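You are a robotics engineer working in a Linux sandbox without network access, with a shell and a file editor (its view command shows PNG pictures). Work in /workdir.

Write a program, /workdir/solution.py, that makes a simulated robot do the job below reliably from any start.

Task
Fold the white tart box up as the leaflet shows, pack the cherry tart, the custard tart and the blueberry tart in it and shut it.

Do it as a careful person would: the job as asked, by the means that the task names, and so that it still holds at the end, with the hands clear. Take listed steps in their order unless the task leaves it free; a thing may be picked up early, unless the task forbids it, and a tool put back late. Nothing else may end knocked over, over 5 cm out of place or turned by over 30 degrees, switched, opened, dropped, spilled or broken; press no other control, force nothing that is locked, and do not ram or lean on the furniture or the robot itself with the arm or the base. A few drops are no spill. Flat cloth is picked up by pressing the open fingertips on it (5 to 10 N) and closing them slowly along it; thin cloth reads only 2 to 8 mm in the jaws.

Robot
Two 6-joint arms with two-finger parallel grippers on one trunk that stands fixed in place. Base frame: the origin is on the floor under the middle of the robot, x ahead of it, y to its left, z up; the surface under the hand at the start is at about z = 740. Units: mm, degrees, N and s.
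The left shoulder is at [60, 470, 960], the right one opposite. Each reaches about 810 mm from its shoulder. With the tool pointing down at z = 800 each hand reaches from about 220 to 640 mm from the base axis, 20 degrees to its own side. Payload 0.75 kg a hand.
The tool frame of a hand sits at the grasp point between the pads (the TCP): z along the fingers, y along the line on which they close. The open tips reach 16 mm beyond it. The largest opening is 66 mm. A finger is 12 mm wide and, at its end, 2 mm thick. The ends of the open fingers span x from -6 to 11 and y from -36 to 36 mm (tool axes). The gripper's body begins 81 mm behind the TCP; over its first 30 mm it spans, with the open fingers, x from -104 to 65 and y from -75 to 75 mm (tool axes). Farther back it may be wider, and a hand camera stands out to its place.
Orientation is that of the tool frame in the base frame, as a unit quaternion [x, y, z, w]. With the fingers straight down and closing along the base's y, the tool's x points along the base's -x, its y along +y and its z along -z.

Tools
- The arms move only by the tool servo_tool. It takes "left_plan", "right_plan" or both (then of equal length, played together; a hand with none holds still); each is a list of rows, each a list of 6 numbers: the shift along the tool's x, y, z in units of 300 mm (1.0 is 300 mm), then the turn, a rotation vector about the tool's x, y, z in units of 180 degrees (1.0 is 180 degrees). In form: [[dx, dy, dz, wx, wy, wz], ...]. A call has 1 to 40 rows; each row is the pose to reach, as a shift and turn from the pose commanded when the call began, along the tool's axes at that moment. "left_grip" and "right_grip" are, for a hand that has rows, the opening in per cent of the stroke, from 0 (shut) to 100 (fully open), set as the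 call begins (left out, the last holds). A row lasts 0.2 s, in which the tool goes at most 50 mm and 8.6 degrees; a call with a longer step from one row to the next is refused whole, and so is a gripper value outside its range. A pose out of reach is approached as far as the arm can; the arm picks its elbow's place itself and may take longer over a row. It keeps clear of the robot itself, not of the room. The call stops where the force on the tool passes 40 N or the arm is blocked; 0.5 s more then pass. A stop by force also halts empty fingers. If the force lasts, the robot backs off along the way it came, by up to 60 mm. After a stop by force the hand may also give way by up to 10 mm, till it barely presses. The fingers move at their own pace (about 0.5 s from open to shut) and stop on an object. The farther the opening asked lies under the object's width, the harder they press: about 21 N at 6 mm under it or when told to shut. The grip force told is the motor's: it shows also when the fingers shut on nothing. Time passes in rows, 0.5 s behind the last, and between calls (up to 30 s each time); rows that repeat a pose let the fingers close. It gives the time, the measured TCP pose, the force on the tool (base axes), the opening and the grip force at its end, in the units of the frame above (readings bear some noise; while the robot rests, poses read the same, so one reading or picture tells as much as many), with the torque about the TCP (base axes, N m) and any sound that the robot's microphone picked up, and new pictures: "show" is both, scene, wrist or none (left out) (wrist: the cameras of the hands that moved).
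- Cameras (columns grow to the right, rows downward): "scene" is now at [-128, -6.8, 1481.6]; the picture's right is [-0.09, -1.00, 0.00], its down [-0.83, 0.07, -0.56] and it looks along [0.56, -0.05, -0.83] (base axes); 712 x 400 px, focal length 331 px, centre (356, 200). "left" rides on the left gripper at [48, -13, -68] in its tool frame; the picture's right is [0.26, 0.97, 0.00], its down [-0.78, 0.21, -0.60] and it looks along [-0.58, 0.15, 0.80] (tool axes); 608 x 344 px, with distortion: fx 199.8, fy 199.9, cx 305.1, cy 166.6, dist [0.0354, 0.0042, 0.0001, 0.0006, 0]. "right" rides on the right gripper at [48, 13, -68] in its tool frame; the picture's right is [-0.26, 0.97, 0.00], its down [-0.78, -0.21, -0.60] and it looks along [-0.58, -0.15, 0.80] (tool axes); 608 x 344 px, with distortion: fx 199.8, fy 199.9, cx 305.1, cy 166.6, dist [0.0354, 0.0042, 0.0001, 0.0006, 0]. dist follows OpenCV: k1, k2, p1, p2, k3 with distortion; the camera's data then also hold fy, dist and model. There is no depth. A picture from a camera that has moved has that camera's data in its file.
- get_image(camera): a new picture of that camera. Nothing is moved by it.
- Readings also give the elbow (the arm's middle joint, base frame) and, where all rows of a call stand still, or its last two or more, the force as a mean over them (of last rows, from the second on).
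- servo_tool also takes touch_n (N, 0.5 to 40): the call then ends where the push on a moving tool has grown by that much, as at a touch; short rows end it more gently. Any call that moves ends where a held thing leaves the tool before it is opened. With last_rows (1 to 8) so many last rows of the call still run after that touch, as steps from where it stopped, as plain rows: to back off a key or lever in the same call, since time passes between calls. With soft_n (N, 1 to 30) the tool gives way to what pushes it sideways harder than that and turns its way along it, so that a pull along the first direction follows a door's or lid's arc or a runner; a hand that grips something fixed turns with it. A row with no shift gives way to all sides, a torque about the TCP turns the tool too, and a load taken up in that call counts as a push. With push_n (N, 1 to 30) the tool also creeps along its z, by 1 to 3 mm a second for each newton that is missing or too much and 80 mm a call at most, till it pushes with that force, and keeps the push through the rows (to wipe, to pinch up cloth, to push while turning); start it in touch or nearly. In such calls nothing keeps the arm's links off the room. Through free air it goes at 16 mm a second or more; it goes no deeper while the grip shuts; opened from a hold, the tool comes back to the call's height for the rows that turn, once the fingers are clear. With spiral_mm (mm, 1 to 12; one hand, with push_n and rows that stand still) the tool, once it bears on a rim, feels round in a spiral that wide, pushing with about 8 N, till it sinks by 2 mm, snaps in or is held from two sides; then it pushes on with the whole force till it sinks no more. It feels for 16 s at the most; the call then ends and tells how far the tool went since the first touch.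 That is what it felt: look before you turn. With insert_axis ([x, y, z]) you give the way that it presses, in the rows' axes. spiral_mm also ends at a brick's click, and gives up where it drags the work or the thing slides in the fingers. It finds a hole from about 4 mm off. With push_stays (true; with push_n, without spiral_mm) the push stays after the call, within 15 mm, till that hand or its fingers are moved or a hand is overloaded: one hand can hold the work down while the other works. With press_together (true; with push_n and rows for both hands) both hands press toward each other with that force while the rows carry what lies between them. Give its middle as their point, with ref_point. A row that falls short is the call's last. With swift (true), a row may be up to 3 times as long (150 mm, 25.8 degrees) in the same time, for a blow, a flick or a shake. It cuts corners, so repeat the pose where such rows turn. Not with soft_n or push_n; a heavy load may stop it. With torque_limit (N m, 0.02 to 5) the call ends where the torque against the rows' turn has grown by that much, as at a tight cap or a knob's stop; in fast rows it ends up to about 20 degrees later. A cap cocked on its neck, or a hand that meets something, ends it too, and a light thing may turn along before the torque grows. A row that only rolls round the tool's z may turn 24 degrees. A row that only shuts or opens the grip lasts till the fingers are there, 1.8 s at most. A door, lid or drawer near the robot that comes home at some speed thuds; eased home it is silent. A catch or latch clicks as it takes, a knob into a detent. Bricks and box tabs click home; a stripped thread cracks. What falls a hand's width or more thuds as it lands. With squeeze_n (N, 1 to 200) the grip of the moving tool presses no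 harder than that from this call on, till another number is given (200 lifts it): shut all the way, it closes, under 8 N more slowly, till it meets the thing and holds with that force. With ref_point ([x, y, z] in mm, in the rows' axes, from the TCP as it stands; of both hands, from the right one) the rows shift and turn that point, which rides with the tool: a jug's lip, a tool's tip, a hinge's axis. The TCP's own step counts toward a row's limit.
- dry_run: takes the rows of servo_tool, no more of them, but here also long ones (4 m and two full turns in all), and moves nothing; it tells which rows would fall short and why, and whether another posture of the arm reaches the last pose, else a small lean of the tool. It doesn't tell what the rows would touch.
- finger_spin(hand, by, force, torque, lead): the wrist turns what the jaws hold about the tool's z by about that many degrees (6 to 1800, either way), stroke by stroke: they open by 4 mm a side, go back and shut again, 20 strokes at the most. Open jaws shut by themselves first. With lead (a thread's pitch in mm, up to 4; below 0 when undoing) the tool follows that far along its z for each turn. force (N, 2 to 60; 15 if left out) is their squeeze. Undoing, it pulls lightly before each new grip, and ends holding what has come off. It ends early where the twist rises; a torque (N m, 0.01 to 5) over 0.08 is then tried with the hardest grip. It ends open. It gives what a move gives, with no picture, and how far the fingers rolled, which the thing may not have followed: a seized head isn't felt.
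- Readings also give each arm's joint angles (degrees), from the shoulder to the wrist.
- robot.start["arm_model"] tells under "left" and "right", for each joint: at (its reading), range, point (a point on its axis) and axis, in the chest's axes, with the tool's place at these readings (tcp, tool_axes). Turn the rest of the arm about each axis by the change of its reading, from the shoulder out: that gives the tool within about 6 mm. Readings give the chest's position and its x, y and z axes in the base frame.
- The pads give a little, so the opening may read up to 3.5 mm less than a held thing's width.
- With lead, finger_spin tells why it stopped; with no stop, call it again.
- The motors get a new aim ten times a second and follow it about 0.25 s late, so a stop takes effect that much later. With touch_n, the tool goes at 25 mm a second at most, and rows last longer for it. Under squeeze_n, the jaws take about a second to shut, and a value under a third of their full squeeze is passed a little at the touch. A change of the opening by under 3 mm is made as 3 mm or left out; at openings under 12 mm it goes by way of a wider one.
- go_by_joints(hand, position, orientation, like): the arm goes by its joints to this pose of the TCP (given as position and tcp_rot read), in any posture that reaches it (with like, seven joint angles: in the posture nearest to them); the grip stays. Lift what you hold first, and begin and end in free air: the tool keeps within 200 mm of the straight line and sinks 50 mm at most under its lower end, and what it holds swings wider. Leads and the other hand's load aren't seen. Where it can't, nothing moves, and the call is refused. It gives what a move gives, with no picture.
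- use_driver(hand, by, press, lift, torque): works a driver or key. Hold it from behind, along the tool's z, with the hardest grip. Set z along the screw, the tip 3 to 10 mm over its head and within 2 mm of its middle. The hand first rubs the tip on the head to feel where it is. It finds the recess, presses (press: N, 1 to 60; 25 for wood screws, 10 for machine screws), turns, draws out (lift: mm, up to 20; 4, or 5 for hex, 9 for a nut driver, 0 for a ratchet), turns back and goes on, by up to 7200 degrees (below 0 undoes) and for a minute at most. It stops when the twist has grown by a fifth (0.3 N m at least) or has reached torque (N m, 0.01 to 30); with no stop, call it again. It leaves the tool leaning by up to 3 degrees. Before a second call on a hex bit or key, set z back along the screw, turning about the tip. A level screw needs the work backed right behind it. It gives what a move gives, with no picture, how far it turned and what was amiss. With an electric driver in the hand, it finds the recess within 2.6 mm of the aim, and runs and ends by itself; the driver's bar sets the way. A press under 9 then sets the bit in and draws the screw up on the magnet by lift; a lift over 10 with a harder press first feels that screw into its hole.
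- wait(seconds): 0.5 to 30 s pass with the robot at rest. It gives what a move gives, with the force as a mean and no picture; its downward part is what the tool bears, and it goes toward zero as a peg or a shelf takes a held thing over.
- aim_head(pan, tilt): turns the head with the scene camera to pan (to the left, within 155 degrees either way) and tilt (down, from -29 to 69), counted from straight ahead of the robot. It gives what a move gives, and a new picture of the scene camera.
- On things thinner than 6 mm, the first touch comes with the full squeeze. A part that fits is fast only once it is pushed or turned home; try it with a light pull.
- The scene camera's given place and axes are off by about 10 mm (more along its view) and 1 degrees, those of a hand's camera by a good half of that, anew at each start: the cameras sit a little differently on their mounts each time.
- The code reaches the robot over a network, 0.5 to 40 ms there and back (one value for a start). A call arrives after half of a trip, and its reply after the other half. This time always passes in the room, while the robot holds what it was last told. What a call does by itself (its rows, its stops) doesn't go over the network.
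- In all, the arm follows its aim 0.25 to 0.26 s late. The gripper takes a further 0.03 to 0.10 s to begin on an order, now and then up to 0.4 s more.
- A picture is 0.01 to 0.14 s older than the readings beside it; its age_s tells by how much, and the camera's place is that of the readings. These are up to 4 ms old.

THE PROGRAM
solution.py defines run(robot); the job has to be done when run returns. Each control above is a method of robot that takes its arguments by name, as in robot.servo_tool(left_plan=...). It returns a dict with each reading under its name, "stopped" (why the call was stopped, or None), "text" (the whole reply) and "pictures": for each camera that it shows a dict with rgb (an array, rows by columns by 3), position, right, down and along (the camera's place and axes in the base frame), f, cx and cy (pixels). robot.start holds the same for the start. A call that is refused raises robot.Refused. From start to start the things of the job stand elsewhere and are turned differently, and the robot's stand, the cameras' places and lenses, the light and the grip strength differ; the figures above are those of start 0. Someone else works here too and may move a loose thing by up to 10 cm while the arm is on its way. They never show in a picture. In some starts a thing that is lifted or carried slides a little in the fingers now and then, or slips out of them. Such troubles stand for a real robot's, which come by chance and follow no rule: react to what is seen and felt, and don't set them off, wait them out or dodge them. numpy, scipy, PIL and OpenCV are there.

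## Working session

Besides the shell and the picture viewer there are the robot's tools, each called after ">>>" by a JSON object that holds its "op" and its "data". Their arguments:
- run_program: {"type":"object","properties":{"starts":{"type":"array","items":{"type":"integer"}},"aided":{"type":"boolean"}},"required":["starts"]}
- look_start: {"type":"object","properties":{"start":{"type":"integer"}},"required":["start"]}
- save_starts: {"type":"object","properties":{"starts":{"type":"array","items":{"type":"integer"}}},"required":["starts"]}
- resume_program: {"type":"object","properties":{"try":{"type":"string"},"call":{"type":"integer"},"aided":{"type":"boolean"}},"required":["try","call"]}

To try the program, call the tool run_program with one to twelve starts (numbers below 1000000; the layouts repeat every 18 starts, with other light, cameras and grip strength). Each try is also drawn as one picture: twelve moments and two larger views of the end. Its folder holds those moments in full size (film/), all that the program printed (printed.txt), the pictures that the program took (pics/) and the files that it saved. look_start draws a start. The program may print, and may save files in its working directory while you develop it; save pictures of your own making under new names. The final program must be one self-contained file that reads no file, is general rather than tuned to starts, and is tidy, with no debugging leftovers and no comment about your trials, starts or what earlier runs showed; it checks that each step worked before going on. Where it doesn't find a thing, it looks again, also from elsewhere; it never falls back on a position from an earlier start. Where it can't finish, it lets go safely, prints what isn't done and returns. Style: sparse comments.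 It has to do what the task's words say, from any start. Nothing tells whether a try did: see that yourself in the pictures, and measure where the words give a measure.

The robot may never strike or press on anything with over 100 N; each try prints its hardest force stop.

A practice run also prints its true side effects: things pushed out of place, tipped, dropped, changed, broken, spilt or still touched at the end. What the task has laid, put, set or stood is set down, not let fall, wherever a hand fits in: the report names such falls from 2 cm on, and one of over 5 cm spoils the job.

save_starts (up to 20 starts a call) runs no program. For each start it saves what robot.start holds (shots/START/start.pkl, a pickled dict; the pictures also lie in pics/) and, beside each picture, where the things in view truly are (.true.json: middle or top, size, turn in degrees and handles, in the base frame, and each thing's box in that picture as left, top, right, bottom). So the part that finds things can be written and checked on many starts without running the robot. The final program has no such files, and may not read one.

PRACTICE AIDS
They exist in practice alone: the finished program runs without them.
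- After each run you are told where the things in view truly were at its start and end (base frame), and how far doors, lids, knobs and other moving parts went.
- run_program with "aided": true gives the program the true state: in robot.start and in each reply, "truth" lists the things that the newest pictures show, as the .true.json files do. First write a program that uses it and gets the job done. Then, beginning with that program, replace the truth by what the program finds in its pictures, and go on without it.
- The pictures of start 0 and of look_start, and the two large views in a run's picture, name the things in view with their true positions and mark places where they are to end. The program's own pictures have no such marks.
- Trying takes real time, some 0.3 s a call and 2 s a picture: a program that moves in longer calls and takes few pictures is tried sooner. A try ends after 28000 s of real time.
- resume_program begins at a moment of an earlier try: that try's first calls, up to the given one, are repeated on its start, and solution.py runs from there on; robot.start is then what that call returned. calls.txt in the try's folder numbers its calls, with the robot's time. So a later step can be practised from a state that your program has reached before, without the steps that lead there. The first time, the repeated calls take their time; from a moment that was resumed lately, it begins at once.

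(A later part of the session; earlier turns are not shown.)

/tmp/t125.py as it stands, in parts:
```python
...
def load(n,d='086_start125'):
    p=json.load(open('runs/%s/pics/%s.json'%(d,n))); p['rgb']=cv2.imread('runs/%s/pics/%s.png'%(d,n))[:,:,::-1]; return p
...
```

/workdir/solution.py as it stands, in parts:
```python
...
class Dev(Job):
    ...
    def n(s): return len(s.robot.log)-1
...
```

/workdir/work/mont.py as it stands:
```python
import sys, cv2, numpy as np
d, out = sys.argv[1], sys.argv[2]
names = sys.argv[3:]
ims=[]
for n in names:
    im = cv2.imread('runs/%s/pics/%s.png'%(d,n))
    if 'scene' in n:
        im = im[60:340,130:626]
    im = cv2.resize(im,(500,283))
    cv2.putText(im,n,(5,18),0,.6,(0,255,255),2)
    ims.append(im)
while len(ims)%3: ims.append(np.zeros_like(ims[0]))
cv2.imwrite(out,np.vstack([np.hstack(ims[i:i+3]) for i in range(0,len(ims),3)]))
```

```bash
cd /workdir; cat > /tmp/a.py <<'E'
import pickle,sys,numpy as np
np.set_printoptions(precision=0,suppress=True,linewidth=200)
sys.path.insert(0,'/workdir')
import solution
L=pickle.load(open('runs/%s/log.pkl'%sys.argv[1],'rb'))
for i in range(int(sys.argv[2]),min(len(L),int(sys.argv[3]))):
    e=L[i]
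    s='%d %s '%(i,e.get('call'))
    if 'left_position' in e:
        s+='L%s w%.0f F%s R%s w%.0f F%s'%(np.array(e['left_position']),e['left_gripper_width'],np.array(e['left_force']),np.array(e['right_position']),e['right_gripper_width'],np.array(e['right_force']))
    if e.get('truth'):
        T={t['name']:t for t in e['truth']}
        s+=' '+' '.join('%s%s'%(n[:3],np.array(T[n]['centre'])) for n in ('white tart box','cherry tart','custard tart','blueberry tart') if n in T)
        s+=' '+' '.join('%s=%.0f'%(n,T['white tart box '+n]['now']) for n in ('back wall','lid','lid flap','left lid wing','right lid wing') if 'white tart box '+n in T)
    print(s)
E
cp /tmp/a.py work/calls.py; python work/calls.py 094_start135 736 772; python work/mont.py 094_start135 /tmp/m.png 772_scene 773_scene 776_left 781_left 786_scene 794_left
```

```text
736 get_image  whi[425. -23. 741.] che[401.  14. 754.] cus[572. 102. 751.] back wall=31 lid=16 lid flap=58 left lid wing=88 right lid wing=88
737 get_image  whi[425. -23. 741.] che[401.  14. 754.] cus[572. 102. 751.] back wall=31 lid=16 lid flap=58 left lid wing=88 right lid wing=88
738 servo_tool L[301.7 432.2 961.8] w66 F[-0.9  0.4 -1.5] R[ 289.  -442.2  965.6] w66 F[-1.8 -0.3  0. ] whi[425. -23. 741.] che[401.  14. 754.] cus[572. 102. 751.] back wall=31 lid=16 lid flap=58 left lid wing=88 right lid wing=88
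739 servo_tool L[571.6  98.1 825.2] w66 F[ 1.7 -1.  -0.3] R[ 289.4 -442.1  965.8] w66 F[ 0.   0.  -0.1] whi[335. -91. 761.] che[338. -44. 765.] cus[572. 102. 751.] back wall=21 lid=13 lid flap=73 left lid wing=88 right lid wing=88
740 get_image  whi[335. -91. 761.] che[338. -44. 765.] cus[572. 102. 751.] blu[616. 189. 751.] back wall=21 lid=13 lid flap=73 left lid wing=88 right lid wing=88
741 servo_tool L[570.5  96.9 783.2] w66 F[ 0.4 -0.3  0.9] R[ 289.5 -442.1  965.9] w66 F[-0.8 -0.4  0.6] whi[ 320. -103.  773.] che[337. -36. 762.] cus[572. 102. 751.] blu[616. 189. 751.] back wall=21 lid=9 lid flap=70 left lid wing=88 right lid wing=88
742 servo_tool L[570.5  95.4 783.9] w66 F[ 0.8 -0.9  0.9] R[ 289.5 -442.1  965.9] w66 F[-0.7 -0.4  0.8] whi[ 319. -103.  773.] che[337. -36. 762.] cus[572. 102. 751.] blu[616. 189. 751.] back wall=21 lid=9 lid flap=70 left lid wing=88 right lid wing=88
743 servo_tool L[570.2  96.2 783.2] w66 F[0. 1. 0.] R[ 289.6 -442.1  966. ] w66 F[-1.   0.7  0.5] whi[ 319. -104.  773.] che[337. -37. 762.] cus[572. 102. 751.] blu[616. 189. 751.] back wall=21 lid=9 lid flap=70 left lid wing=88 right lid wing=88
744 servo_tool L[570.2  96.1 783.3] w66 F[ 0.2 -1.1 -0.7] R[ 289.7 -442.1  966. ] w66 F[-0.1  0.2 -0.2] whi[ 319. -104.  773.] che[337. -37. 762.] cus[572. 102. 751.] blu[616. 189. 751.] back wall=21 lid=9 lid flap=70 left lid wing=88 right lid wing=88
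745 get_image  whi[ 319. -104.  773.] che[337. -37. 762.] cus[572. 102. 751.] blu[616. 189. 751.] back wall=21 lid=9 lid flap=70 left lid wing=88 right lid wing=88
746 servo_tool L[571.2  95.  758.4] w66 F[ 2.4 -2.   0.1] R[ 289.8 -442.1  966.1] w66 F[-0.7 -0.4 -0.1] whi[ 302. -113.  773.] che[322. -47. 762.] cus[572. 101. 751.] blu[616. 189. 751.] back wall=21 lid=3 lid flap=60 left lid wing=88 right lid wing=88
747 servo_tool L[570.   96.  757.3] w45 F[-1.2  1.4 -0.1] R[ 289.9 -442.1  966.1] w66 F[-0.1  0.   0. ] whi[ 296. -117.  773.] che[317. -50. 762.] cus[572.  95. 751.] blu[616. 189. 751.] back wall=21 lid=3 lid flap=61 left lid wing=88 right lid wing=88
748 servo_tool L[570.4  94.6 821.4] w44 F[ 3.4 -2.4  0.1] R[ 290.3 -442.1  966.4] w66 F[-0.9 -0.1 -0.3] whi[ 295. -120.  761.] che[315. -53. 759.] cus[572.  94. 815.] blu[616. 189. 751.] back wall=21 lid=8 lid flap=61 left lid wing=88 right lid wing=88
749 servo_tool L[397.  -55.9 823.8] w44 F[ 1.5  0.  -0.6] R[ 290.4 -442.1  966.4] w66 F[-1.   0.2  0.9] whi[ 301. -136.  731.] che[291. -70. 752.] cus[394. -57. 816.] blu[616. 189. 751.] back wall=21 lid=10 lid flap=64 left lid wing=88 right lid wing=88
750 get_image  whi[ 301. -136.  731.] che[291. -70. 752.] cus[394. -57. 816.] blu[616. 189. 751.] back wall=21 lid=10 lid flap=64 left lid wing=88 right lid wing=88
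751 servo_tool L[400.7 -54.1 788.6] w44 F[-2.5  2.2 -0.4] R[ 290.4 -442.1  966.4] w66 F[-0.4  0.  -0.6] whi[ 293. -139.  734.] che[289. -72. 752.] cus[397. -56. 781.] blu[616. 189. 751.] back wall=21 lid=10 lid flap=64 left lid wing=88 right lid wing=87
752 servo_tool L[400.8 -55.2 789.2] w44 F[-1.5  1.9 -1.4] R[ 290.4 -442.1  966.4] w66 F[0.3 0.4 0. ] whi[ 293. -139.  734.] che[289. -72. 752.] cus[397. -58. 782.] blu[616. 189. 751.] back wall=21 lid=10 lid flap=64 left lid wing=88 right lid wing=87
753 servo_tool L[400.5 -55.3 789.3] w44 F[-0.3 -1.  -1.4] R[ 290.4 -442.1  966.4] w66 F[-0.6 -0.6 -0.6] whi[ 293. -139.  734.] che[289. -72. 752.] cus[396. -58. 782.] blu[616. 189. 751.] back wall=21 lid=10 lid flap=64 left lid wing=88 right lid wing=87
754 servo_tool L[399.6 -54.7 788.3] w44 F[-1.1  2.  -0.1] R[ 290.5 -442.1  966.4] w66 F[ 0.2 -0.1  0.4] whi[ 292. -139.  734.] che[289. -72. 752.] cus[396. -57. 781.] blu[616. 189. 751.] back wall=21 lid=10 lid flap=64 left lid wing=88 right lid wing=87
755 servo_tool L[400.7 -55.5 765.7] w44 F[-0.5  1.6 -0.1] R[ 290.5 -442.1  966.5] w66 F[ 0.4 -0.1 -0.2] whi[ 287. -139.  751.] che[289. -70. 757.] cus[397. -57. 759.] blu[616. 189. 751.] back wall=12 lid=10 lid flap=64 left lid wing=88 right lid wing=87
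756 servo_tool L[400.7 -55.4 765.5] w63 F[-1.3  0.8  1.3] R[ 290.5 -442.1  966.5] w66 F[ 0.5  0.  -0.9] whi[ 287. -139.  751.] che[289. -70. 757.] cus[397. -57. 757.] blu[616. 189. 751.] back wall=12 lid=11 lid flap=64 left lid wing=88 right lid wing=87
757 servo_tool L[398.7 -56.6 845.6] w63 F[ 0.4  0.1 -0.9] R[ 290.5 -442.1  966.5] w66 F[-0.1  0.3  0.3] whi[ 286. -140.  741.] che[288. -71. 754.] cus[396. -59. 761.] blu[616. 189. 751.] back wall=13 lid=11 lid flap=64 left lid wing=88 right lid wing=87
758 get_image  whi[ 286. -140.  741.] che[288. -71. 754.] cus[396. -59. 761.] back wall=13 lid=11 lid flap=64 left lid wing=88 right lid wing=87
759 servo_tool L[399.2 -56.7 856.2] w63 F[ 0.5 -1.8 -0.2] R[ 290.5 -442.1  966.5] w66 F[ 1.   1.1 -0.1] whi[ 286. -140.  741.] che[288. -71. 754.] cus[396. -59. 761.] back wall=13 lid=11 lid flap=64 left lid wing=88 right lid wing=87
760 servo_tool L[304.3 432.3 964.4] w66 F[ 0.7 -0.3  0.1] R[ 290.6 -442.1  966.5] w66 F[-0.3  0.4 -0.9] whi[ 286. -140.  741.] che[288. -71. 754.] cus[396. -59. 761.] lid=11 lid flap=64 left lid wing=88
761 get_image  whi[ 286. -140.  741.] che[288. -71. 754.] cus[396. -59. 761.] blu[616. 189. 751.] lid=11 lid flap=64 left lid wing=88
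762 get_image  whi[ 286. -140.  741.] che[288. -71. 754.] cus[396. -59. 761.] blu[616. 189. 751.] lid=11 lid flap=64 left lid wing=88
763 servo_tool L[304.2 432.4 964.5] w66 F[ 0.1 -0.3 -0.2] R[ 262.7 -103.9  905.4] w66 F[0.9 1.3 0.8] whi[ 286. -140.  741.] che[288. -71. 754.] cus[396. -59. 761.] blu[616. 189. 751.] back wall=13 left lid wing=88
764 get_image  whi[ 286. -140.  741.] che[288. -71. 754.] cus[396. -59. 761.] blu[616. 189. 751.] back wall=13 left lid wing=88
765 get_image  whi[ 286. -140.  741.] che[288. -71. 754.] cus[396. -59. 761.] blu[616. 189. 751.] back wall=13 lid=11 left lid wing=88
766 servo_tool L[304.1 432.4 964.6] w66 F[ 0.6 -0.1 -0.2] R[ 263.3 -108.6  903.4] w66 F[-1.2 -1.6 -0.1] whi[ 286. -140.  741.] che[288. -71. 754.] cus[396. -59. 761.] blu[616. 189. 751.] back wall=13 lid=11 left lid wing=88
767 servo_tool L[304.1 432.4 964.7] w66 F[ 0.8 -0.1 -0.7] R[ 289.4 -442.3  966. ] w66 F[0.1 0.2 0.6] whi[ 286. -140.  741.] che[288. -71. 754.] cus[396. -59. 761.] blu[616. 189. 751.] lid=11 lid flap=64 left lid wing=88
768 servo_tool L[304.  432.5 964.9] w66 F[ 0.8  0.6 -0.1] R[ 518.7 -247.6  916.7] w66 F[0.2 0.3 0.6] whi[ 286. -140.  741.] che[288. -71. 754.] cus[396. -59. 761.] blu[616. 189. 751.] back wall=13 lid flap=64 right lid wing=87
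769 servo_tool L[304.  432.6 965. ] w66 F[ 0.6  0.3 -0.7] R[ 262.9 -106.1  902.4] w66 F[ 0.  -1.  -0.4] whi[ 286. -140.  741.] che[288. -71. 754.] cus[396. -59. 761.] blu[616. 189. 751.] back wall=13 lid=11 left lid wing=88
770 servo_tool L[304.  432.6 965.1] w66 F[-0.4  0.  -0.6] R[ 263.8 -106.3  905.3] w66 F[1.4 0.  0. ] whi[ 286. -140.  741.] che[288. -71. 754.] cus[396. -59. 761.] blu[616. 189. 751.] back wall=13 lid=11 left lid wing=88
771 servo_tool L[303.9 432.6 965.1] w66 F[1.4 0.6 0.5] R[ 288.2 -441.6  965.4] w66 F[-1.  -0.3  0. ] whi[ 286. -140.  741.] che[288. -71. 754.] cus[396. -59. 761.] blu[616. 189. 751.] lid=11 lid flap=64 left lid wing=88
```

View /tmp/m.png

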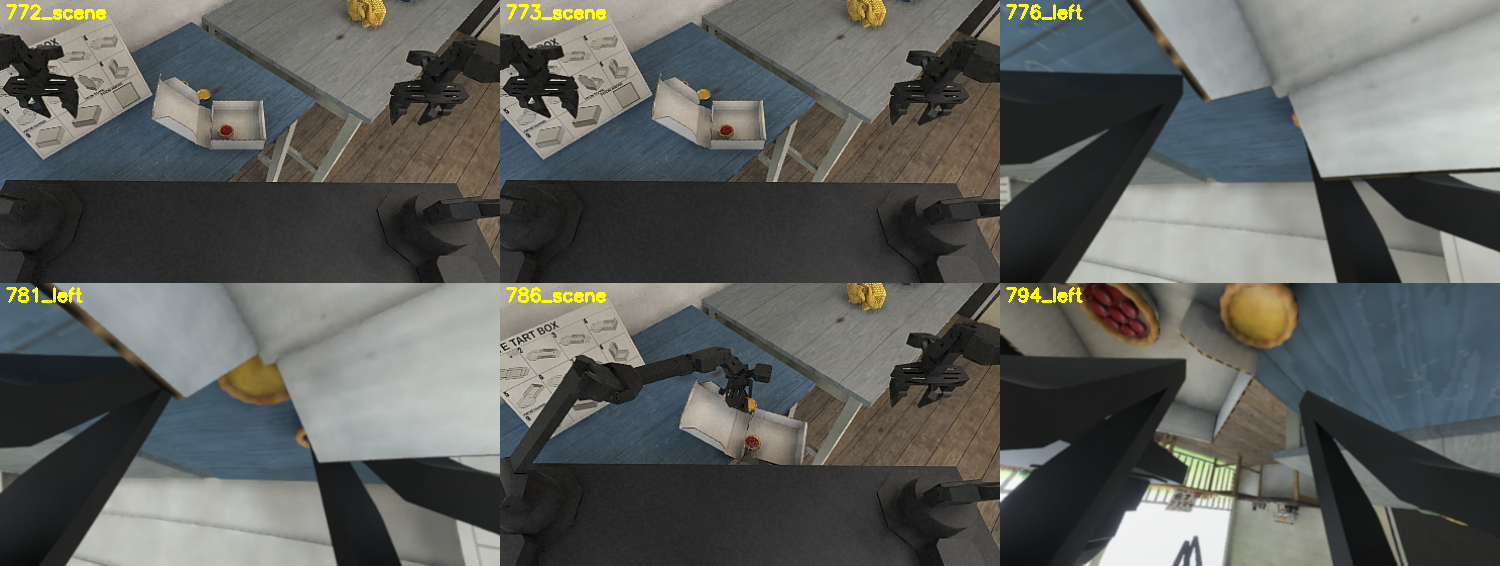

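```bash
cd /workdir; cut -c1-220 runs/094_start136/dev.txt | sed -n 40,250p
```

```text
  anchor 501
  NOTE 510 heard: click, click
# 514 (396 -30 -82) fro=90 top=80 inn=99 ns=90 nfe=90 fs=90 ffe=90 err [-2.2  0.4 -0.3] sh0.84
== 520 fold the far back ear t1236
# 529 (394 -27 -82) err [-1.4  1.  -0.4] sh0.63
    535 waited d(1 2 0.2) fbe=150 l F[-4. -3. -2.] m[-2.  1.  1.] w2/17 r F[ 2. -2. 21.] m[-1.  1.  1.] w50/1
# 539 (395 -27 -82) fbe=87 err [-2.   1.4 -0.6] sh0.84
== 540 fold the near back ear t1319
    552 waited d(2 1 0.6) nbe=150 l F[-5. -1.  0.] m[-3.  0. -0.] w2/19 r F[ 1. -1. 20.] m[-1.  2.  1.] w50/0
# 556 (395 -27 -82) nbe=87 err [-2.2  1.1 -0.5] sh0.71 SAW nbe=77/87
== 563 raise the back wall t1415
# 566 (395 -27 -82) err [-2.   0.3 -0.5] sh0.89 SAW nbe=78/87
# 590 (395 -26 -82) fla=8 err [-2.   0.8 -0.5] sh0.89
# 615 (395 -25 -82) fla=43 err [-2.1  0.5 -0.3] sh0.89 SAW nbe=80/87
# 621 (395 -25 -82) err [-2.4 -0.3 -0.1] sh0.85 SAW nbe=81/87
# 630 (395 -25 -82) err [-2.1  1.5 -0.3] sh0.73 SAW nbe=82/87
    640 up d(2 2 0.4) bac=88 lid=17 nbe=90 fbe=90 l F[-1.  0.  0.] m[ 0.  1. -1.] w66/0 r F[ 1. -2. 18.] m[-0.  1. -1.] w0/25
# 643 (395 -25 -82) bac=40 lid=9 fla=43 err [-2.2  1.4 -0.4] sh0.74 SAW nbe=82/87
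== 644 fold the far wing t1616
  twist 644 far wing slant 20 room 19
    654 waited d(2 2 0.5) lid=7 fla=-8 nbe=87 fw=149 l F[-0.  1. -0.] m[-1. -0. -0.] w2/33 r F[ 1. -1. 17.] m[-1.  1. -1.] w0/24
# 658 (395 -25 -82) fla=4 fw=88 err [-1.2  1.7 -0.6] sh0.68
== 659 fold the near wing t1693
  twist 659 near wing slant 5 room 24
    671 waited d(2 2 0.8) lid=6 fla=-27 nw=146 nbe=87 l F[-2. -0.  1.] m[-0. -1.  0.] w2/33 r F[ 1. -1. 17.] m[-1.  1. -1.] w0/25
# 675 (395 -24 -82) fla=-5 nw=87 err [-2.4  1.7 -0.6] sh0.77 SAW fla=0/-5
== 676 fold the flap t1787
  slide 684 to (435 -15 -88)
  twist 705 flap slant 68 room 3
# 708 (438 -15 -87) err [-2.8  0.9 -0.3] sh0.74 SAW fla=0/-5
    714 waited d(0 3 0.6) lid=10 fla=119 fw=88 l F[ 1.  1. -2.] m[ 1. -1.  2.] w2/33 r F[ 2. -2. 20.] m[-0.  1. -1.] w0/26
# 718 (438 -14 -87) fla=58 err [-2.8  1.5 -0.7] sh0.85
== 725 pack t1918
  carry 734 cherry right [ 308. -272.] -> [408.  24.] slants [16, 16]
# 749 (437 -15 -87) err [-3.5 -0.3 -0.4] sh0.90
  carry 758 custard right [ 514. -280.] -> [409. -48.] slants [8, 8]
  carry 783 blueberry right [ 639. -253.] -> [462. -14.] slants [16, 16]
== 800 shut the lid t2053
# 817 (437 -40 -88) lid=29 fla=58 err [-1.4  0.5 -0.5] sh0.50 SAW top=81/86 SAW inn=98/93 SAW lid=39/29 SAW fla=74/58
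    820 tipped d(0 2 0.3) top=86 inn=93 bac=90 lid=29 fla=58 nw=86 fw=88 l F[-2. -1.  3.] m[-2.  3.  6.] w54/0 r F[-0.  0. -0.] m[ 0. -2.  2.] w40/0
    830 tucked d(34 -3 -1.7) top=86 inn=93 bac=72 lid=20 fla=58 nw=86 fw=88 l F[-0. -1.  1.] m[-2.  3.  5.] w54/0 r F[-1.  1.  0.] m[ 1.  0. -2.] w56/0
# 840 (433 -74 -91) lid=16 fla=64 err [-2.7 -0.8 -0.5] sh0.69 SAW top=81/86 SAW inn=98/93 SAW lid=89/16 SAW fla=92/64
# 851 (433 -74 -91) bac=72 lid=16 fla=64 nw=86 fw=88 err [-3.9 -0.  -0. ] sh0.85 SAW top=81/86 SAW inn=98/93
# 854 (433 -74 -90) err [-2.5 -0.2 -0.3] sh0.80 SAW top=81/86 SAW inn=98/93
# 860 (433 -74 -90) err [-2.3  0.6 -0.1] sh0.69 SAW top=81/86 SAW inn=98/93
# 868 (433 -94 -92) lid=33 fla=64 err [-2.4  0.6 -0.2] sh0.62 SAW top=81/86 SAW inn=98/93
    871 tipped d(1 2 0.2) top=86 inn=93 fla=64 nw=86 l F[-1. -1.  4.] m[-1.  4.  9.] w54/0 r F[ 0.  1. -1.] m[-0. -3. -1.] w40/0
    884 tucked d(5 7 1.7) top=86 inn=93 bac=90 lid=28 fla=64 nw=85 l F[-0.  0.  2.] m[-1.  5.  8.] w54/0 r F[-0.  2. -0.] m[-1.  2.  0.] w56/0
# 885 (437 -99 -91) lid=28 fla=64 err [-2.5 -0.1 -0.1] sh0.46 SAW top=81/86 SAW inn=98/93 SAW lid=97/28
# 899 (436 -101 -90) bac=90 lid=20 fla=64 nw=85 fw=88 err [-2.5 -0.  -0.3] sh0.82 SAW top=81/86 SAW inn=98/93
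# 902 (436 -101 -90) err [-1.8 -0.2 -0. ] sh0.77 SAW top=81/86 SAW inn=98/93
# 908 (437 -101 -90) err [-2.6  0.5 -0.2] sh0.69 SAW top=81/86 SAW inn=98/93
# 916 (437 -117 -92) lid=38 fla=64 err [-1.3  0.4 -0.2] sh0.64 SAW top=81/86 SAW inn=98/93
    919 tipped d(0 1 0.2) top=86 inn=93 bac=90 lid=38 l F[-0.  0.  2.] m[ 0.  5. 10.] w54/0 r F[-1.  1. -0.] m[-2. -0. -0.] w40/0
  NOTE 929 stopped in row 4 (right hand): the force on the tool passed its limit at 40 N 
  anchor 929
shut the lid: the right hand was stopped (stopped in row 4 (right hand): the force on the tool passed its limit at 40 N (the readings are from after the stop); the commanded pose is now the measured one)
# 939 (439 -159 -92) bac=90 lid=38 fla=64 nw=77 fw=88 err [-3.9 -0.1 -0.4] sh0.82 SAW top=81/86 SAW inn=98/94 SAW nw=85/77
  survey 939 (435.0 -159.4 -92.8) fro=90 top=81 inn=98 bac=34 lid=20 fla=63 ns=90 nw=85 nfe=90 nbe=90 fs=90 fw=88 ffe=90 fbe=90
  sight rejected left 945
  sight rejected left 947
  sight rejected left 951
  sight rejected left 953
# 956 (439 -159 -92) err [-4.1  0.  -0.4] sh0.82 SAW top=81/86 SAW inn=98/94 SAW nw=85/77
  sight rejected left 960
  sight rejected left 962
  sight rejected left 964
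  sight rejected left 968
  sight rejected left 970
# 973 (439 -159 -92) err [-4.1  0.1 -0.4] sh0.83 SAW top=81/86 SAW inn=98/94 SAW nw=84/77
  sight rejected left 977
  sight rejected left 979
  sight rejected left 981
  sight rejected left 983
  sight rejected left 985
  sight rejected left 987
# 990 (439 -159 -92) err [-4.2  0.1 -0.4] sh0.84 SAW top=81/86 SAW inn=98/94 SAW nw=84/77
make room: the left camera does not make out the box
# 991 (439 -159 -92) err [-4.1  0.1 -0.4] sh0.84 SAW top=81/86 SAW inn=98/94 SAW nw=84/77
  survey 991 (434.8 -159.1 -92.9) fro=90 top=81 inn=98 bac=34 lid=20 fla=66 ns=90 nw=84 nfe=90 nbe=86 fs=90 fw=87 ffe=90 fbe=88
  sight rejected left 997
  sight rejected left 999
  sight rejected left 1001
  sight rejected left 1003
  sight rejected left 1005
# 1008 (439 -159 -92) err [-4.1  0.1 -0.4] sh0.84 SAW top=81/86 SAW inn=98/94 SAW nw=84/77
  sight rejected left 1014
  sight rejected left 1016
  sight rejected left 1018
  sight rejected left 1020
  sight rejected left 1022
# 1025 (439 -159 -92) err [-4.   0.  -0.4] sh0.84 SAW top=81/86 SAW inn=98/94 SAW nw=84/77
  sight rejected left 1031
  sight rejected left 1033
  sight rejected left 1035
  sight rejected left 1037
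  sight rejected left 1039
# 1042 (439 -159 -92) err [-4.1 -0.  -0.4] sh0.84 SAW top=81/86 SAW inn=98/94 SAW nw=84/77
make room: the left camera does not make out the box
# 1043 (439 -159 -92) err [-4.  -0.  -0.4] sh0.83 SAW top=81/86 SAW inn=98/94 SAW nw=84/77
  survey 1043 (434.9 -159.3 -92.9) fro=90 top=81 inn=98 bac=34 lid=20 fla=67 ns=90 nw=84 nfe=90 nbe=85 fs=90 fw=86 ffe=90 fbe=87
  sight rejected left 1047
  sight rejected left 1049
  sight rejected left 1051
  sight rejected left 1053
  sight rejected left 1055
  sight rejected left 1057
# 1060 (439 -159 -92) err [-4.  -0.1 -0.5] sh0.83 SAW top=81/86 SAW inn=98/94 SAW nw=84/77
  sight rejected left 1066
  sight rejected left 1068
  sight rejected left 1072
  sight rejected left 1074
# 1077 (439 -159 -92) err [-4.  -0.1 -0.4] sh0.83 SAW top=81/86 SAW inn=98/94 SAW nw=84/77
  sight rejected left 1083
  sight rejected left 1085
  sight rejected left 1087
  sight rejected left 1089
  sight rejected left 1091
# 1094 (439 -159 -92) err [-4.  -0.1 -0.5] sh0.84 SAW top=81/86 SAW inn=98/94 SAW nw=84/77
make room: the left camera does not make out the box
# 1095 (439 -159 -92) err [-4.1 -0.1 -0.5] sh0.84 SAW top=81/86 SAW inn=98/94 SAW nw=84/77
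  survey 1095 (434.9 -159.3 -92.9) fro=90 top=81 inn=98 bac=34 lid=19 fla=68 ns=90 nw=84 nfe=90 nbe=84 fs=90 fw=86 ffe=90 fbe=86
  sight rejected left 1099
  sight rejected left 1101
  sight rejected left 1103
  sight rejected left 1107
  sight rejected left 1109
# 1112 (439 -159 -92) err [-4.  -0.  -0.4] sh0.84 SAW top=81/86 SAW inn=98/94 SAW nw=84/77
  sight rejected left 1118
  sight rejected left 1120
  sight rejected left 1122
  sight rejected left 1124
  sight rejected left 1126
# 1129 (439 -159 -92) err [-4.1 -0.1 -0.5] sh0.84 SAW top=81/86 SAW inn=98/94 SAW nw=84/77
  sight rejected left 1135
  sight rejected left 1137
  sight rejected left 1139
  sight rejected left 1141
  sight rejected left 1143
# 1146 (439 -159 -92) err [-4.  -0.1 -0.5] sh0.84 SAW top=81/86 SAW inn=98/94 SAW nw=84/77
make room: the left camera does not make out the box
# 1147 (439 -159 -92) err [-4.  -0.  -0.5] sh0.84 SAW top=81/86 SAW inn=98/94 SAW nw=84/77
  survey 1147 (434.9 -159.3 -92.9) fro=90 top=81 inn=98 bac=34 lid=19 fla=68 ns=90 nw=84 nfe=90 nbe=84 fs=90 fw=85 ffe=90 fbe=85
  sight rejected left 1151
  sight rejected left 1153
  sight rejected left 1155
  sight rejected left 1157
  sight rejected left 1159
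  sight rejected left 1161
# 1164 (439 -159 -92) err [-4.   0.  -0.4] sh0.83 SAW top=81/86 SAW inn=98/94 SAW nw=84/77
  sight rejected left 1170
  sight rejected left 1172
  sight rejected left 1174
  sight rejected left 1176
  sight rejected left 1178
# 1181 (439 -159 -92) err [-4.1 -0.1 -0.5] sh0.84 SAW top=81/86 SAW inn=98/94 SAW nw=84/77
  sight rejected left 1187
  sight rejected left 1189
  sight rejected left 1191
  sight rejected left 1193
  sight rejected left 1195
# 1198 (439 -159 -92) err [-4.   0.  -0.4] sh0.84 SAW top=81/86 SAW inn=98/94 SAW nw=84/77
make room: the left camera does not make out the box
# 1199 (439 -159 -92) err [-4.1  0.1 -0.4] sh0.83 SAW top=81/86 SAW inn=98/94 SAW nw=84/77
  survey 1199 (434.9 -159.1 -92.8) fro=90 top=81 inn=98 bac=34 lid=19 fla=68 ns=90 nw=84 nfe=90 nbe=84 fs=90 fw=85 ffe=90 fbe=85
  sight rejected left 1203
  sight rejected left 1205
  sight rejected left 1207
  sight rejected left 1209
  sight rejected left 1211
  sight rejected left 1213
# 1216 (439 -159 -92) err [-4.   0.1 -0.4] sh0.84 SAW top=81/86 SAW inn=98/94 SAW nw=84/77
  sight rejected left 1222
  sight rejected left 1224
  sight rejected left 1226
  sight rejected left 1228
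  sight rejected left 1230
# 1233 (439 -159 -92) err [-4.1  0.1 -0.4] sh0.84 SAW top=81/86 SAW inn=98/94 SAW nw=84/77
  sight rejected left 1239
  sight rejected left 1241
  sight rejected left 1243
  sight rejected left 1245
  sight rejected left 1247
# 1250 (439 -159 -92) err [-4.1  0.1 -0.4] sh0.84 SAW top=81/86 SAW inn=98/94 SAW nw=84/77
make room: the left camera does not make out the box
# 1251 (439 -159 -92) err [-4.1  0.1 -0.4] sh0.84 SAW top=81/86 SAW inn=98/94 SAW nw=84/77
  survey 1251 (434.9 -159.1 -92.8) fro=90 top=81 inn=98 bac=34 lid=19 fla=68 ns=90 nw=84 nfe=90 nbe=84 fs=90 fw=85 ffe=90 fbe=83
  sight rejected left 1257
  sight rejected left 1259
  sight rejected left 1263
  sight rejected left 1265
# 1268 (439 -159 -92) err [-4.1  0.1 -0.4] sh0.85 SAW top=81/86 SAW inn=98/94 SAW nw=84/77
  sight rejected left 1274
  sight rejected left 1276
  sight rejected left 1278
  sight rejected left 1280
  sight rejected left 1282
# 1285 (439 -159 -92) err [-4.1  0.1 -0.4] sh0.85 SAW top=81/86 SAW inn=98/94 SAW nw=84/77
  sight rejected left 1291
  sight rejected left 1293
  sight rejected left 1295
  sight rejected left 1297
  sight rejected left 1299
# 1302 (439 -159 -92) err [-4.   0.1 -0.4] sh0.85 SAW top=81/86 SAW inn=98/94 SAW nw=84/77
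make room: the left camera does not make out the box
# 1303 (439 -159 -92) err [-4.1  0.1 -0.4] sh0.84 SAW top=81/86 SAW inn=98/94 SAW nw=84/77
shut the lid: no room can be made for the next step
# 1304 (439 -159 -92) bac=90 lid=38 fla=64 nw=77 fw=88 err [-4.4  0.3 -0.1] sh0.84 SAW top=81/86 SAW inn=98/94 SAW nw=85/77
Not done: shut the box (could not shut the lid).
calls 1304 real 3310
```

View /workdir/runs/094_start136/film.png

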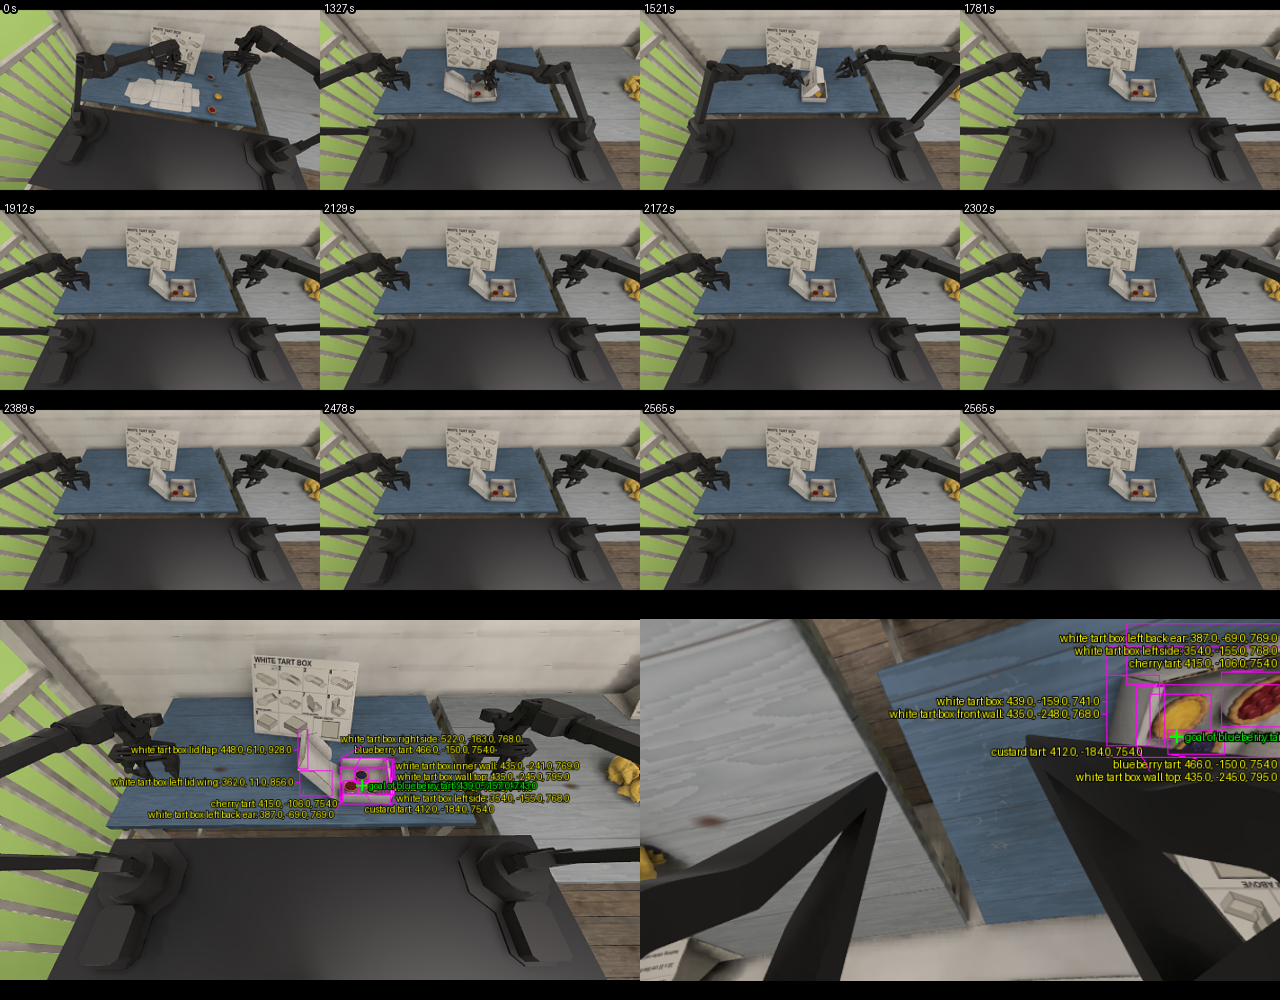

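```bash
cd /workdir; python work/calls.py 094_start136 800 832 | sed 's/che\[.*blu\[[^]]*\]//' | cut -c1-260; for d in runs/094_*; do echo $d; grep -E 'tipped|tucked|  up |fw=|nw=' $d/dev.txt | grep -v waited | grep -v survey | head -9| cut -c1-170; done
```

```text
800 get_image  whi[437. -15. 741.]  back wall=37 lid=8 lid flap=58 left lid wing=87 right lid wing=88
801 servo_tool L[300.1 427.4 969. ] w66 F[0.3 0.4 0.1] R[ 305.8 -439.4  966.7] w66 F[-0.4  0.6 -0.3] whi[437. -15. 741.]  back wall=37 lid=8 lid flap=58 left lid wing=87 right lid wing=88
802 servo_tool L[300.1 427.5 969. ] w66 F[ 0.4 -0.9 -0.3] R[ 440.4 -110.8  850.1] w40 F[-0.5 -0.7 -0.3] whi[437. -15. 741.]  back wall=37 lid=8 lid flap=58 left lid wing=87 right lid wing=88
803 get_image  whi[437. -15. 741.]  back wall=37 lid=8 lid flap=58 left lid wing=87 right lid wing=88
804 get_image  whi[437. -15. 741.]  back wall=37 lid flap=58 left lid wing=87 right lid wing=88
805 servo_tool L[300.1 427.5 969. ] w66 F[ 0.  -1.1  0.2] R[ 440.8 -109.3  812.5] w40 F[ 1.9  1.  -1.2] whi[437. -15. 741.]  back wall=37 lid=8 lid flap=58 right lid wing=88
806 servo_tool L[300.1 427.5 969. ] w66 F[ 0.6 -0.6  1.1] R[ 441.5 -109.2  808.1] w40 F[-0.6 -0.3 19.2] whi[437. -15. 741.]  back wall=37 lid=8 lid flap=58 right lid wing=88
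807 servo_tool L[300.1 429.8 968.5] w66 F[ 0.5 -0.6  0.1] R[ 441.6 -109.2  808.1] w40 F[-1.1 -0.7 19.3] whi[437. -15. 741.]  back wall=37 lid=8 lid flap=58 right lid wing=88
808 servo_tool L[442.  340.3 961.7] w54 F[ 2.2 -0.1 -1.6] R[ 441.6 -109.1  808.1] w40 F[ 0.5 -0.4 18.8] whi[437. -15. 741.]  lid=8 lid flap=58 left lid wing=87 right lid wing=88
809 get_image  whi[437. -15. 741.]  lid=8 lid flap=58 left lid wing=87 right lid wing=88
810 get_image  whi[437. -15. 741.]  lid=8 lid flap=58 left lid wing=87 right lid wing=88
811 servo_tool L[447.6 344.7 835.5] w54 F[ 0.5 -0.1 -1. ] R[ 441.6 -109.1  808.1] w40 F[-1.2  0.  19.8] whi[437. -15. 741.]  lid=8 lid flap=58 left lid wing=87 right lid wing=88
812 servo_tool L[462.5 116.8 825.5] w54 F[ 0.4  0.9 -1.1] R[ 441.6 -109.1  808.1] w40 F[-0.4 -0.1 19. ] whi[437. -15. 741.]  back wall=84 lid=12 left lid wing=87 right lid wing=88
813 servo_tool L[464.9  85.2 831.5] w54 F[-2.1  9.6  8.4] R[ 444.4 -112.8  807.9] w40 F[-1.4 -3.  20. ] whi[444. -19. 741.]  back wall=91 lid=39 lid flap=58 left lid wing=86 right lid wing=88
814 servo_tool L[453.7  73.7 831.5] w54 F[-1.   1.2  1.5] R[ 440.  -110.3  812. ] w40 F[-0.2  0.   0.1] whi[437. -40. 741.]  back wall=90 lid=29 left lid wing=86 right lid wing=88
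815 servo_tool L[453.7  73.6 831.4] w54 F[-1.5  0.6  2.6] R[ 443.1 -174.6  846. ] w40 F[-0.2  0.6 -0.7] whi[437. -40. 741.]  back wall=90 lid=29 left lid wing=86 right lid wing=88
816 servo_tool L[453.7  73.5 831.4] w54 F[-1.3  1.7  2.7] R[ 442.9 -173.3  940.7] w40 F[ 0.4  0.5 -0.5] whi[437. -40. 741.]  back wall=90 lid=29 lid flap=58 left lid wing=86 right lid wing=88
817 get_image  whi[437. -40. 741.]  back wall=90 lid=29 lid flap=58 left lid wing=86
818 get_image  whi[437. -40. 741.]  back wall=90 lid=29 lid flap=58 left lid wing=86 right lid wing=88
819 get_image  whi[437. -40. 741.]  back wall=90 lid=29 lid flap=58 left lid wing=86 right lid wing=88
820 get_image  whi[437. -40. 741.]  back wall=90 lid=29 lid flap=58 left lid wing=86 right lid wing=88
821 servo_tool L[453.8  73.5 831.3] w54 F[0.1 0.7 0.8] R[440.8 -86.4 924. ] w62 F[0.  0.1 0.2] whi[433. -70. 741.]  back wall=74 lid=20 lid flap=65 left lid wing=86 right lid wing=88
822 servo_tool L[453.7  73.4 831. ] w54 F[-0.8  0.3  1.3] R[ 442.  -106.5  887.7] w51 F[ 0.6 -1.   0.5] whi[433. -74. 741.]  back wall=72 lid=20 lid flap=65 left lid wing=86 right lid wing=88
823 servo_tool L[453.7  73.4 830.8] w54 F[-0.2  0.3  1.1] R[ 441.4 -106.6  864.2] w46 F[ 0.3 -0.9 -0.9] whi[433. -74. 741.]  back wall=72 lid=20 left lid wing=86 right lid wing=88
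824 servo_tool L[453.6  73.4 830.6] w54 F[-0.3  0.7  0.3] R[ 441.2 -107.1  851.7] w41 F[-0.2  0.5 -0.6] whi[433. -74. 741.]  back wall=72 lid=20 left lid wing=86 right lid wing=88
825 servo_tool L[453.6  73.4 830.4] w54 F[-0.4  0.5  0.8] R[ 440.9 -105.1  845. ] w33 F[ 0.7  0.  -0.3] whi[433. -74. 741.]  back wall=72 lid=20 left lid wing=86 right lid wing=88
826 servo_tool L[453.6  73.4 830.3] w54 F[1.3 0.8 1.2] R[ 440.3 -108.5  832.9] w33 F[ 0.3  0.2 -0.8] whi[433. -74. 741.]  back wall=72 lid=20 left lid wing=86 right lid wing=88
827 servo_tool L[453.7  73.3 830.1] w54 F[0.2 1.6 0.4] R[ 439.4 -113.6  819.1] w36 F[0.2 0.9 0.1] whi[433. -74. 741.]  back wall=72 lid=20 left lid wing=86 right lid wing=88
828 servo_tool L[453.7  73.3 829.9] w54 F[-0.6  1.3  0.1] R[ 441.2 -109.9  823.7] w36 F[ 0.1  2.1 -0.6] whi[433. -74. 741.]  back wall=72 lid=20 left lid wing=86 right lid wing=88
829 servo_tool L[453.6  73.3 829.7] w54 F[-1.3  0.5  1.1] R[ 441.3 -120.3  816.5] w56 F[1.4 0.7 0.1] whi[433. -74. 741.]  back wall=72 lid=20 left lid wing=86 right lid wing=88
830 get_image  whi[433. -74. 741.]  back wall=72 lid=20 left lid wing=86 right lid wing=88
831 get_image  whi[433. -74. 741.]  back wall=72 lid=20 left lid wing=86 right lid wing=88
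runs/094_start127
# 668 (416 -29 -77) fla=1 fw=87 err [-5.2  1.1 -0.3] sh0.71
# 685 (416 -30 -77) fla=-4 nw=86 err [-5.7  1.5 -0.4] sh0.81
    804 tipped d(2 4 0.3) fla=58 fw=88 fbe=87 l F[-1.  1.  0.] m[-2.  5. -0.] w54/0 r F[-0.  2. -0.] m[-1.  1.  1.] w40/0
    814 tucked d(1 4 0.3) fw=88 fbe=87 l F[-1.  1.  0.] m[0. 1. 0.] w54/0 r F[-1.  0. -0.] m[-1. -2.  2.] w56/0
# 829 (414 -33 -77) bac=88 lid=85 fla=86 nw=88 fw=88 err [-4.7  0.2 -0.4] sh0.89 SAW bac=84/88
runs/094_start128
# 545 (400 -24 -81) fla=2 fw=88 err [ 0.9  0.4 -0.2] sh0.68 SAW nbe=76/86
# 560 (401 -24 -81) fla=-4 nw=88 err [ 0.1  0.2 -0.5] sh0.75 SAW nbe=77/86
    674 tipped d(0 0 0.1) l F[1. 2. 1.] m[-2.  6. -0.] w54/0 r F[-1. -0. -0.] m[0. 1. 3.] w40/0
    685 tucked d(-1 0 0.6) l F[-0.  0.  0.] m[-0.  2.  1.] w54/0 r F[-1.  0. -0.] m[-2.  0.  2.] w56/0
# 700 (396 -28 -81) bac=88 lid=86 fla=85 nw=88 fw=88 err [-0.4 -2.  -0.2] sh0.87 SAW bac=83/88
runs/094_start129
# 582 (396 -26 -82) fla=-1 fw=87 err [-0.3  0.6 -0.4] sh0.69 SAW nbe=78/87
# 596 (396 -26 -82) fla=-4 nw=86 err [-1.9  0.5 -0.4] sh0.64 SAW nbe=80/87
# 711 (395 -27 -82) lid=60 fla=57 err [ 0.4 -0.8  0.1] sh0.64 SAW nw=84/89
    714 tipped d(-1 -0 -0.1) nw=89 fw=88 l F[ 1.  2. -0.] m[-2.  5. -0.] w54/1 r F[0. 1. 0.] m[0. 2. 3.] w40/0
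    725 tucked d(-0 -1 -0.5) fla=94 nw=88 fw=88 l F[-0.  1.  0.] m[-1.  2.  0.] w54/0 r F[ 0. -1.  0.] m[-1. -0.  1.] w57/0
# 726 (395 -27 -82) lid=84 fla=94 err [-0.7 -1.7  0.3] sh0.62 SAW fla=90/94 SAW nw=84/88
# 740 (394 -27 -82) bac=88 lid=84 fla=85 nw=88 fw=88 err [-0.8 -2.9 -0.1] sh0.85 SAW bac=83/88
runs/094_start130
# 590 (393 -26 -82) fla=-1 fw=87 err [ 1.4 -1.2 -0.3] sh0.68 SAW nbe=79/86
# 604 (393 -26 -82) fla=-4 nw=88 err [ 0.4 -1.  -0.5] sh0.77
    722 tipped d(-1 -0 0.3) nw=88 fw=88 fbe=86 l F[-1.  2.  1.] m[-2.  4.  0.] w54/0 r F[-1. -1.  0.] m[ 1. -0.  0.] w40/0
    732 tucked d(-2 0 0.6) nw=88 fw=88 fbe=86 l F[-0. -0. -1.] m[0. 1. 1.] w54/0 r F[-0. -2. -1.] m[-2. -2.  2.] w56/1
# 747 (391 -30 -82) bac=88 lid=85 fla=85 nw=88 fw=88 err [ 0.5 -2.8 -0.7] sh0.92
runs/094_start131
# 625 (394 -28 -82) fla=-4 fw=87 err [8.6 0.8 0.3] sh0.52
# 640 (394 -28 -82) fla=-4 nw=88 err [9.3 0.3 0.6] sh0.61
# 739 (393 -29 -82) err [8.5 0.3 0. ] sh0.69 SAW fla=66/58 SAW nw=92/88
# 745 (393 -29 -82) err [8.1 0.8 0.1] sh0.52 SAW fla=66/58 SAW nw=92/88
# 753 (392 -31 -82) lid=58 fla=58 err [ 7.9  0.7 -0.3] sh0.59 SAW nw=93/88
    756 tipped d(-0 -8 0.2) fla=58 nw=88 fw=88 l F[-1.  1.  0.] m[-3.  5. -1.] w54/0 r F[ 0.  0. -0.] m[-1.  1.  0.] w40/0
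    766 tucked d(-2 -8 0.7) nw=88 fw=88 l F[1. 1. 1.] m[-0.  1. -1.] w54/0 r F[ 0. -1.  0.] m[-2. -0.  2.] w56/0
# 767 (392 -30 -82) lid=86 fla=92 err [ 8.4  0.7 -0.5] sh0.45 SAW nw=93/88
# 781 (391 -31 -82) bac=88 lid=86 fla=85 nw=88 fw=88 err [ 7.6 -0.3 -0.4] sh0.73
runs/094_start132
# 644 (398 -34 -82) fla=2 fw=88 err [-0.6  0.6  0.1] sh0.70
# 661 (398 -34 -82) fla=-4 nw=87 err [-0.   0.7  0.2] sh0.77
# 709 (438 -0 -82) fla=59 err [-0.8  1.1 -0. ] sh0.84 SAW nw=91/87
# 737 (437 0 -82) err [-1.9 -0.5  0.2] sh0.88 SAW nw=92/87
# 759 (436 -1 -82) err [-1.9 -0.4  0.2] sh0.90 SAW nw=92/87
# 784 (436 -1 -82) err [-1.7 -0.6  0.3] sh0.91 SAW nw=92/87
# 788 (436 -1 -82) err [-1.6 -0.6  0.3] sh0.83 SAW nw=92/87
# 795 (436 -1 -82) err [-1.5  0.3  0. ] sh0.70 SAW nw=92/87
    806 tipped d(-0 0 -0.4) nw=88 fw=88 l F[-1.  1.  1.] m[-2.  5.  1.] w54/0 r F[ 0.  0. -0.] m[ 1. -1.  1.] w40/0
runs/094_start133
# 698 (393 -21 -82) fla=-2 fw=88 err [ 2.9  1.1 -0.3] sh0.53
# 714 (393 -21 -82) fla=-4 nw=87 err [2.4 1.5 0.1] sh0.62
    861 tipped d(2 -2 0.1) nw=88 fw=89 l F[-1.  0.  1.] m[-2.  4.  2.] w54/0 r F[-0. -0. -1.] m[ 1. -0. -1.] w40/0
    871 tucked d(2 -3 -0.2) lid=83 fla=94 nw=88 fw=89 l F[-0. -1.  1.] m[-1.  2.  2.] w54/0 r F[ 1. -0.  1.] m[-2. -0.  2.] w56/0
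# 886 (393 -22 -83) bac=89 lid=83 fla=87 nw=88 fw=89 err [ 1.2 -0.1 -1. ] sh0.85 SAW bac=84/89
runs/094_start134
# 624 (398 -25 -82) fla=1 fw=88 err [-3.4  1.8 -0.4] sh0.71
# 638 (399 -25 -83) fla=-4 nw=87 err [-4.6  2.8 -0.3] sh0.73
    747 tipped d(3 3 0.1) nw=88 l F[-1.  1.  1.] m[-2.  5.  3.] w54/0 r F[-0.  2. -0.] m[-1. -0.  0.] w40/0
    757 tucked d(3 4 0.2) nw=88 l F[-1. -1.  0.] m[0. 2. 3.] w54/0 r F[ 0.  1. -0.] m[-3. -1.  2.] w56/0
# 772 (397 -30 -83) bac=88 lid=84 fla=85 nw=88 fw=88 err [-4.6  1.1 -0.4] sh0.90
runs/094_start135
# 640 (389 -38 -82) fla=-1 fw=88 err [6.2 8.3 1. ] sh0.56
# 654 (389 -38 -82) fla=-4 nw=88 err [5.1 7.4 1.1] sh0.69 SAW fla=3/-4
runs/094_start136
# 658 (395 -25 -82) fla=4 fw=88 err [-1.2  1.7 -0.6] sh0.68
# 675 (395 -24 -82) fla=-5 nw=87 err [-2.4  1.7 -0.6] sh0.77 SAW fla=0/-5
    820 tipped d(0 2 0.3) top=86 inn=93 bac=90 lid=29 fla=58 nw=86 fw=88 l F[-2. -1.  3.] m[-2.  3.  6.] w54/0 r F[-0.  0. -0.] m[ 0. -2.  2.] w40/0
    830 tucked d(34 -3 -1.7) top=86 inn=93 bac=72 lid=20 fla=58 nw=86 fw=88 l F[-0. -1.  1.] m[-2.  3.  5.] w54/0 r F[-1.  1.  0.] m[ 1.  0. -2.] w56/0
# 851 (433 -74 -91) bac=72 lid=16 fla=64 nw=86 fw=88 err [-3.9 -0.  -0. ] sh0.85 SAW top=81/86 SAW inn=98/93
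    871 tipped d(1 2 0.2) top=86 inn=93 fla=64 nw=86 l F[-1. -1.  4.] m[-1.  4.  9.] w54/0 r F[ 0.  1. -1.] m[-0. -3. -1.] w40/0
    884 tucked d(5 7 1.7) top=86 inn=93 bac=90 lid=28 fla=64 nw=85 l F[-0.  0.  2.] m[-1.  5.  8.] w54/0 r F[-0.  2. -0.] m[-1.  2.  0.] w56/0
# 899 (436 -101 -90) bac=90 lid=20 fla=64 nw=85 fw=88 err [-2.5 -0.  -0.3] sh0.82 SAW top=81/86 SAW inn=98/93
    919 tipped d(0 1 0.2) top=86 inn=93 bac=90 lid=38 l F[-0.  0.  2.] m[ 0.  5. 10.] w54/0 r F[-1.  1. -0.] m[-2. -0. -0.] w40/0
runs/094_start138
# 549 (389 -28 -83) fla=-2 fw=88 err [2.6 4.8 0.1] sh0.74
# 565 (389 -28 -83) fla=-4 nw=87 err [1.1 5.  0.1] sh0.74
    681 tipped d(4 -3 -0.4) top=89 inn=90 fw=89 l F[-1.  0.  1.] m[-4.  4.  1.] w54/0 r F[-0.  0.  0.] m[0. 0. 1.] w40/0
    691 tucked d(3 -4 -0.8) top=89 inn=90 fw=89 l F[ 0. -1.  0.] m[-1.  2.  1.] w54/0 r F[-0. -1.  0.] m[-1.  0.  1.] w56/0
# 706 (389 -29 -83) bac=88 lid=86 fla=86 nw=88 fw=89 err [1.8 3.3 0.2] sh0.89 SAW top=81/89 SAW inn=98/90 SAW bac=84/88
runs/094_start144
# 748 (398 -21 -81) fla=0 fw=88 err [ 0.5 -4.8 -0.9] sh0.56
# 764 (398 -21 -81) fla=-4 nw=88 err [ 0.6 -5.7 -1. ] sh0.59
# 810 (398 -21 -81) err [-0.1 -6.2 -1.3] sh0.82 SAW nw=92/88
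# 835 (398 -21 -81) err [ 0.2 -6.4 -1.3] sh0.83 SAW nw=93/88
# 860 (398 -21 -81) err [ 0.2 -6.4 -1.3] sh0.82 SAW nw=93/88
# 864 (398 -21 -81) err [ 0.2 -6.1 -1.3] sh0.75 SAW nw=94/88
# 870 (398 -21 -81) err [ 0.4 -5.8 -1.1] sh0.57 SAW nw=94/88
# 878 (397 -23 -81) lid=56 fla=59 err [-0.2 -5.7 -1.7] sh0.62 SAW nw=94/88
    881 tipped d(-6 1 1.7) nw=88 fw=88 l F[-1.  1.  2.] m[-2.  6. -0.] w54/0 r F[-1. -0. -1.] m[-1.  2.  2.] w40/0
```

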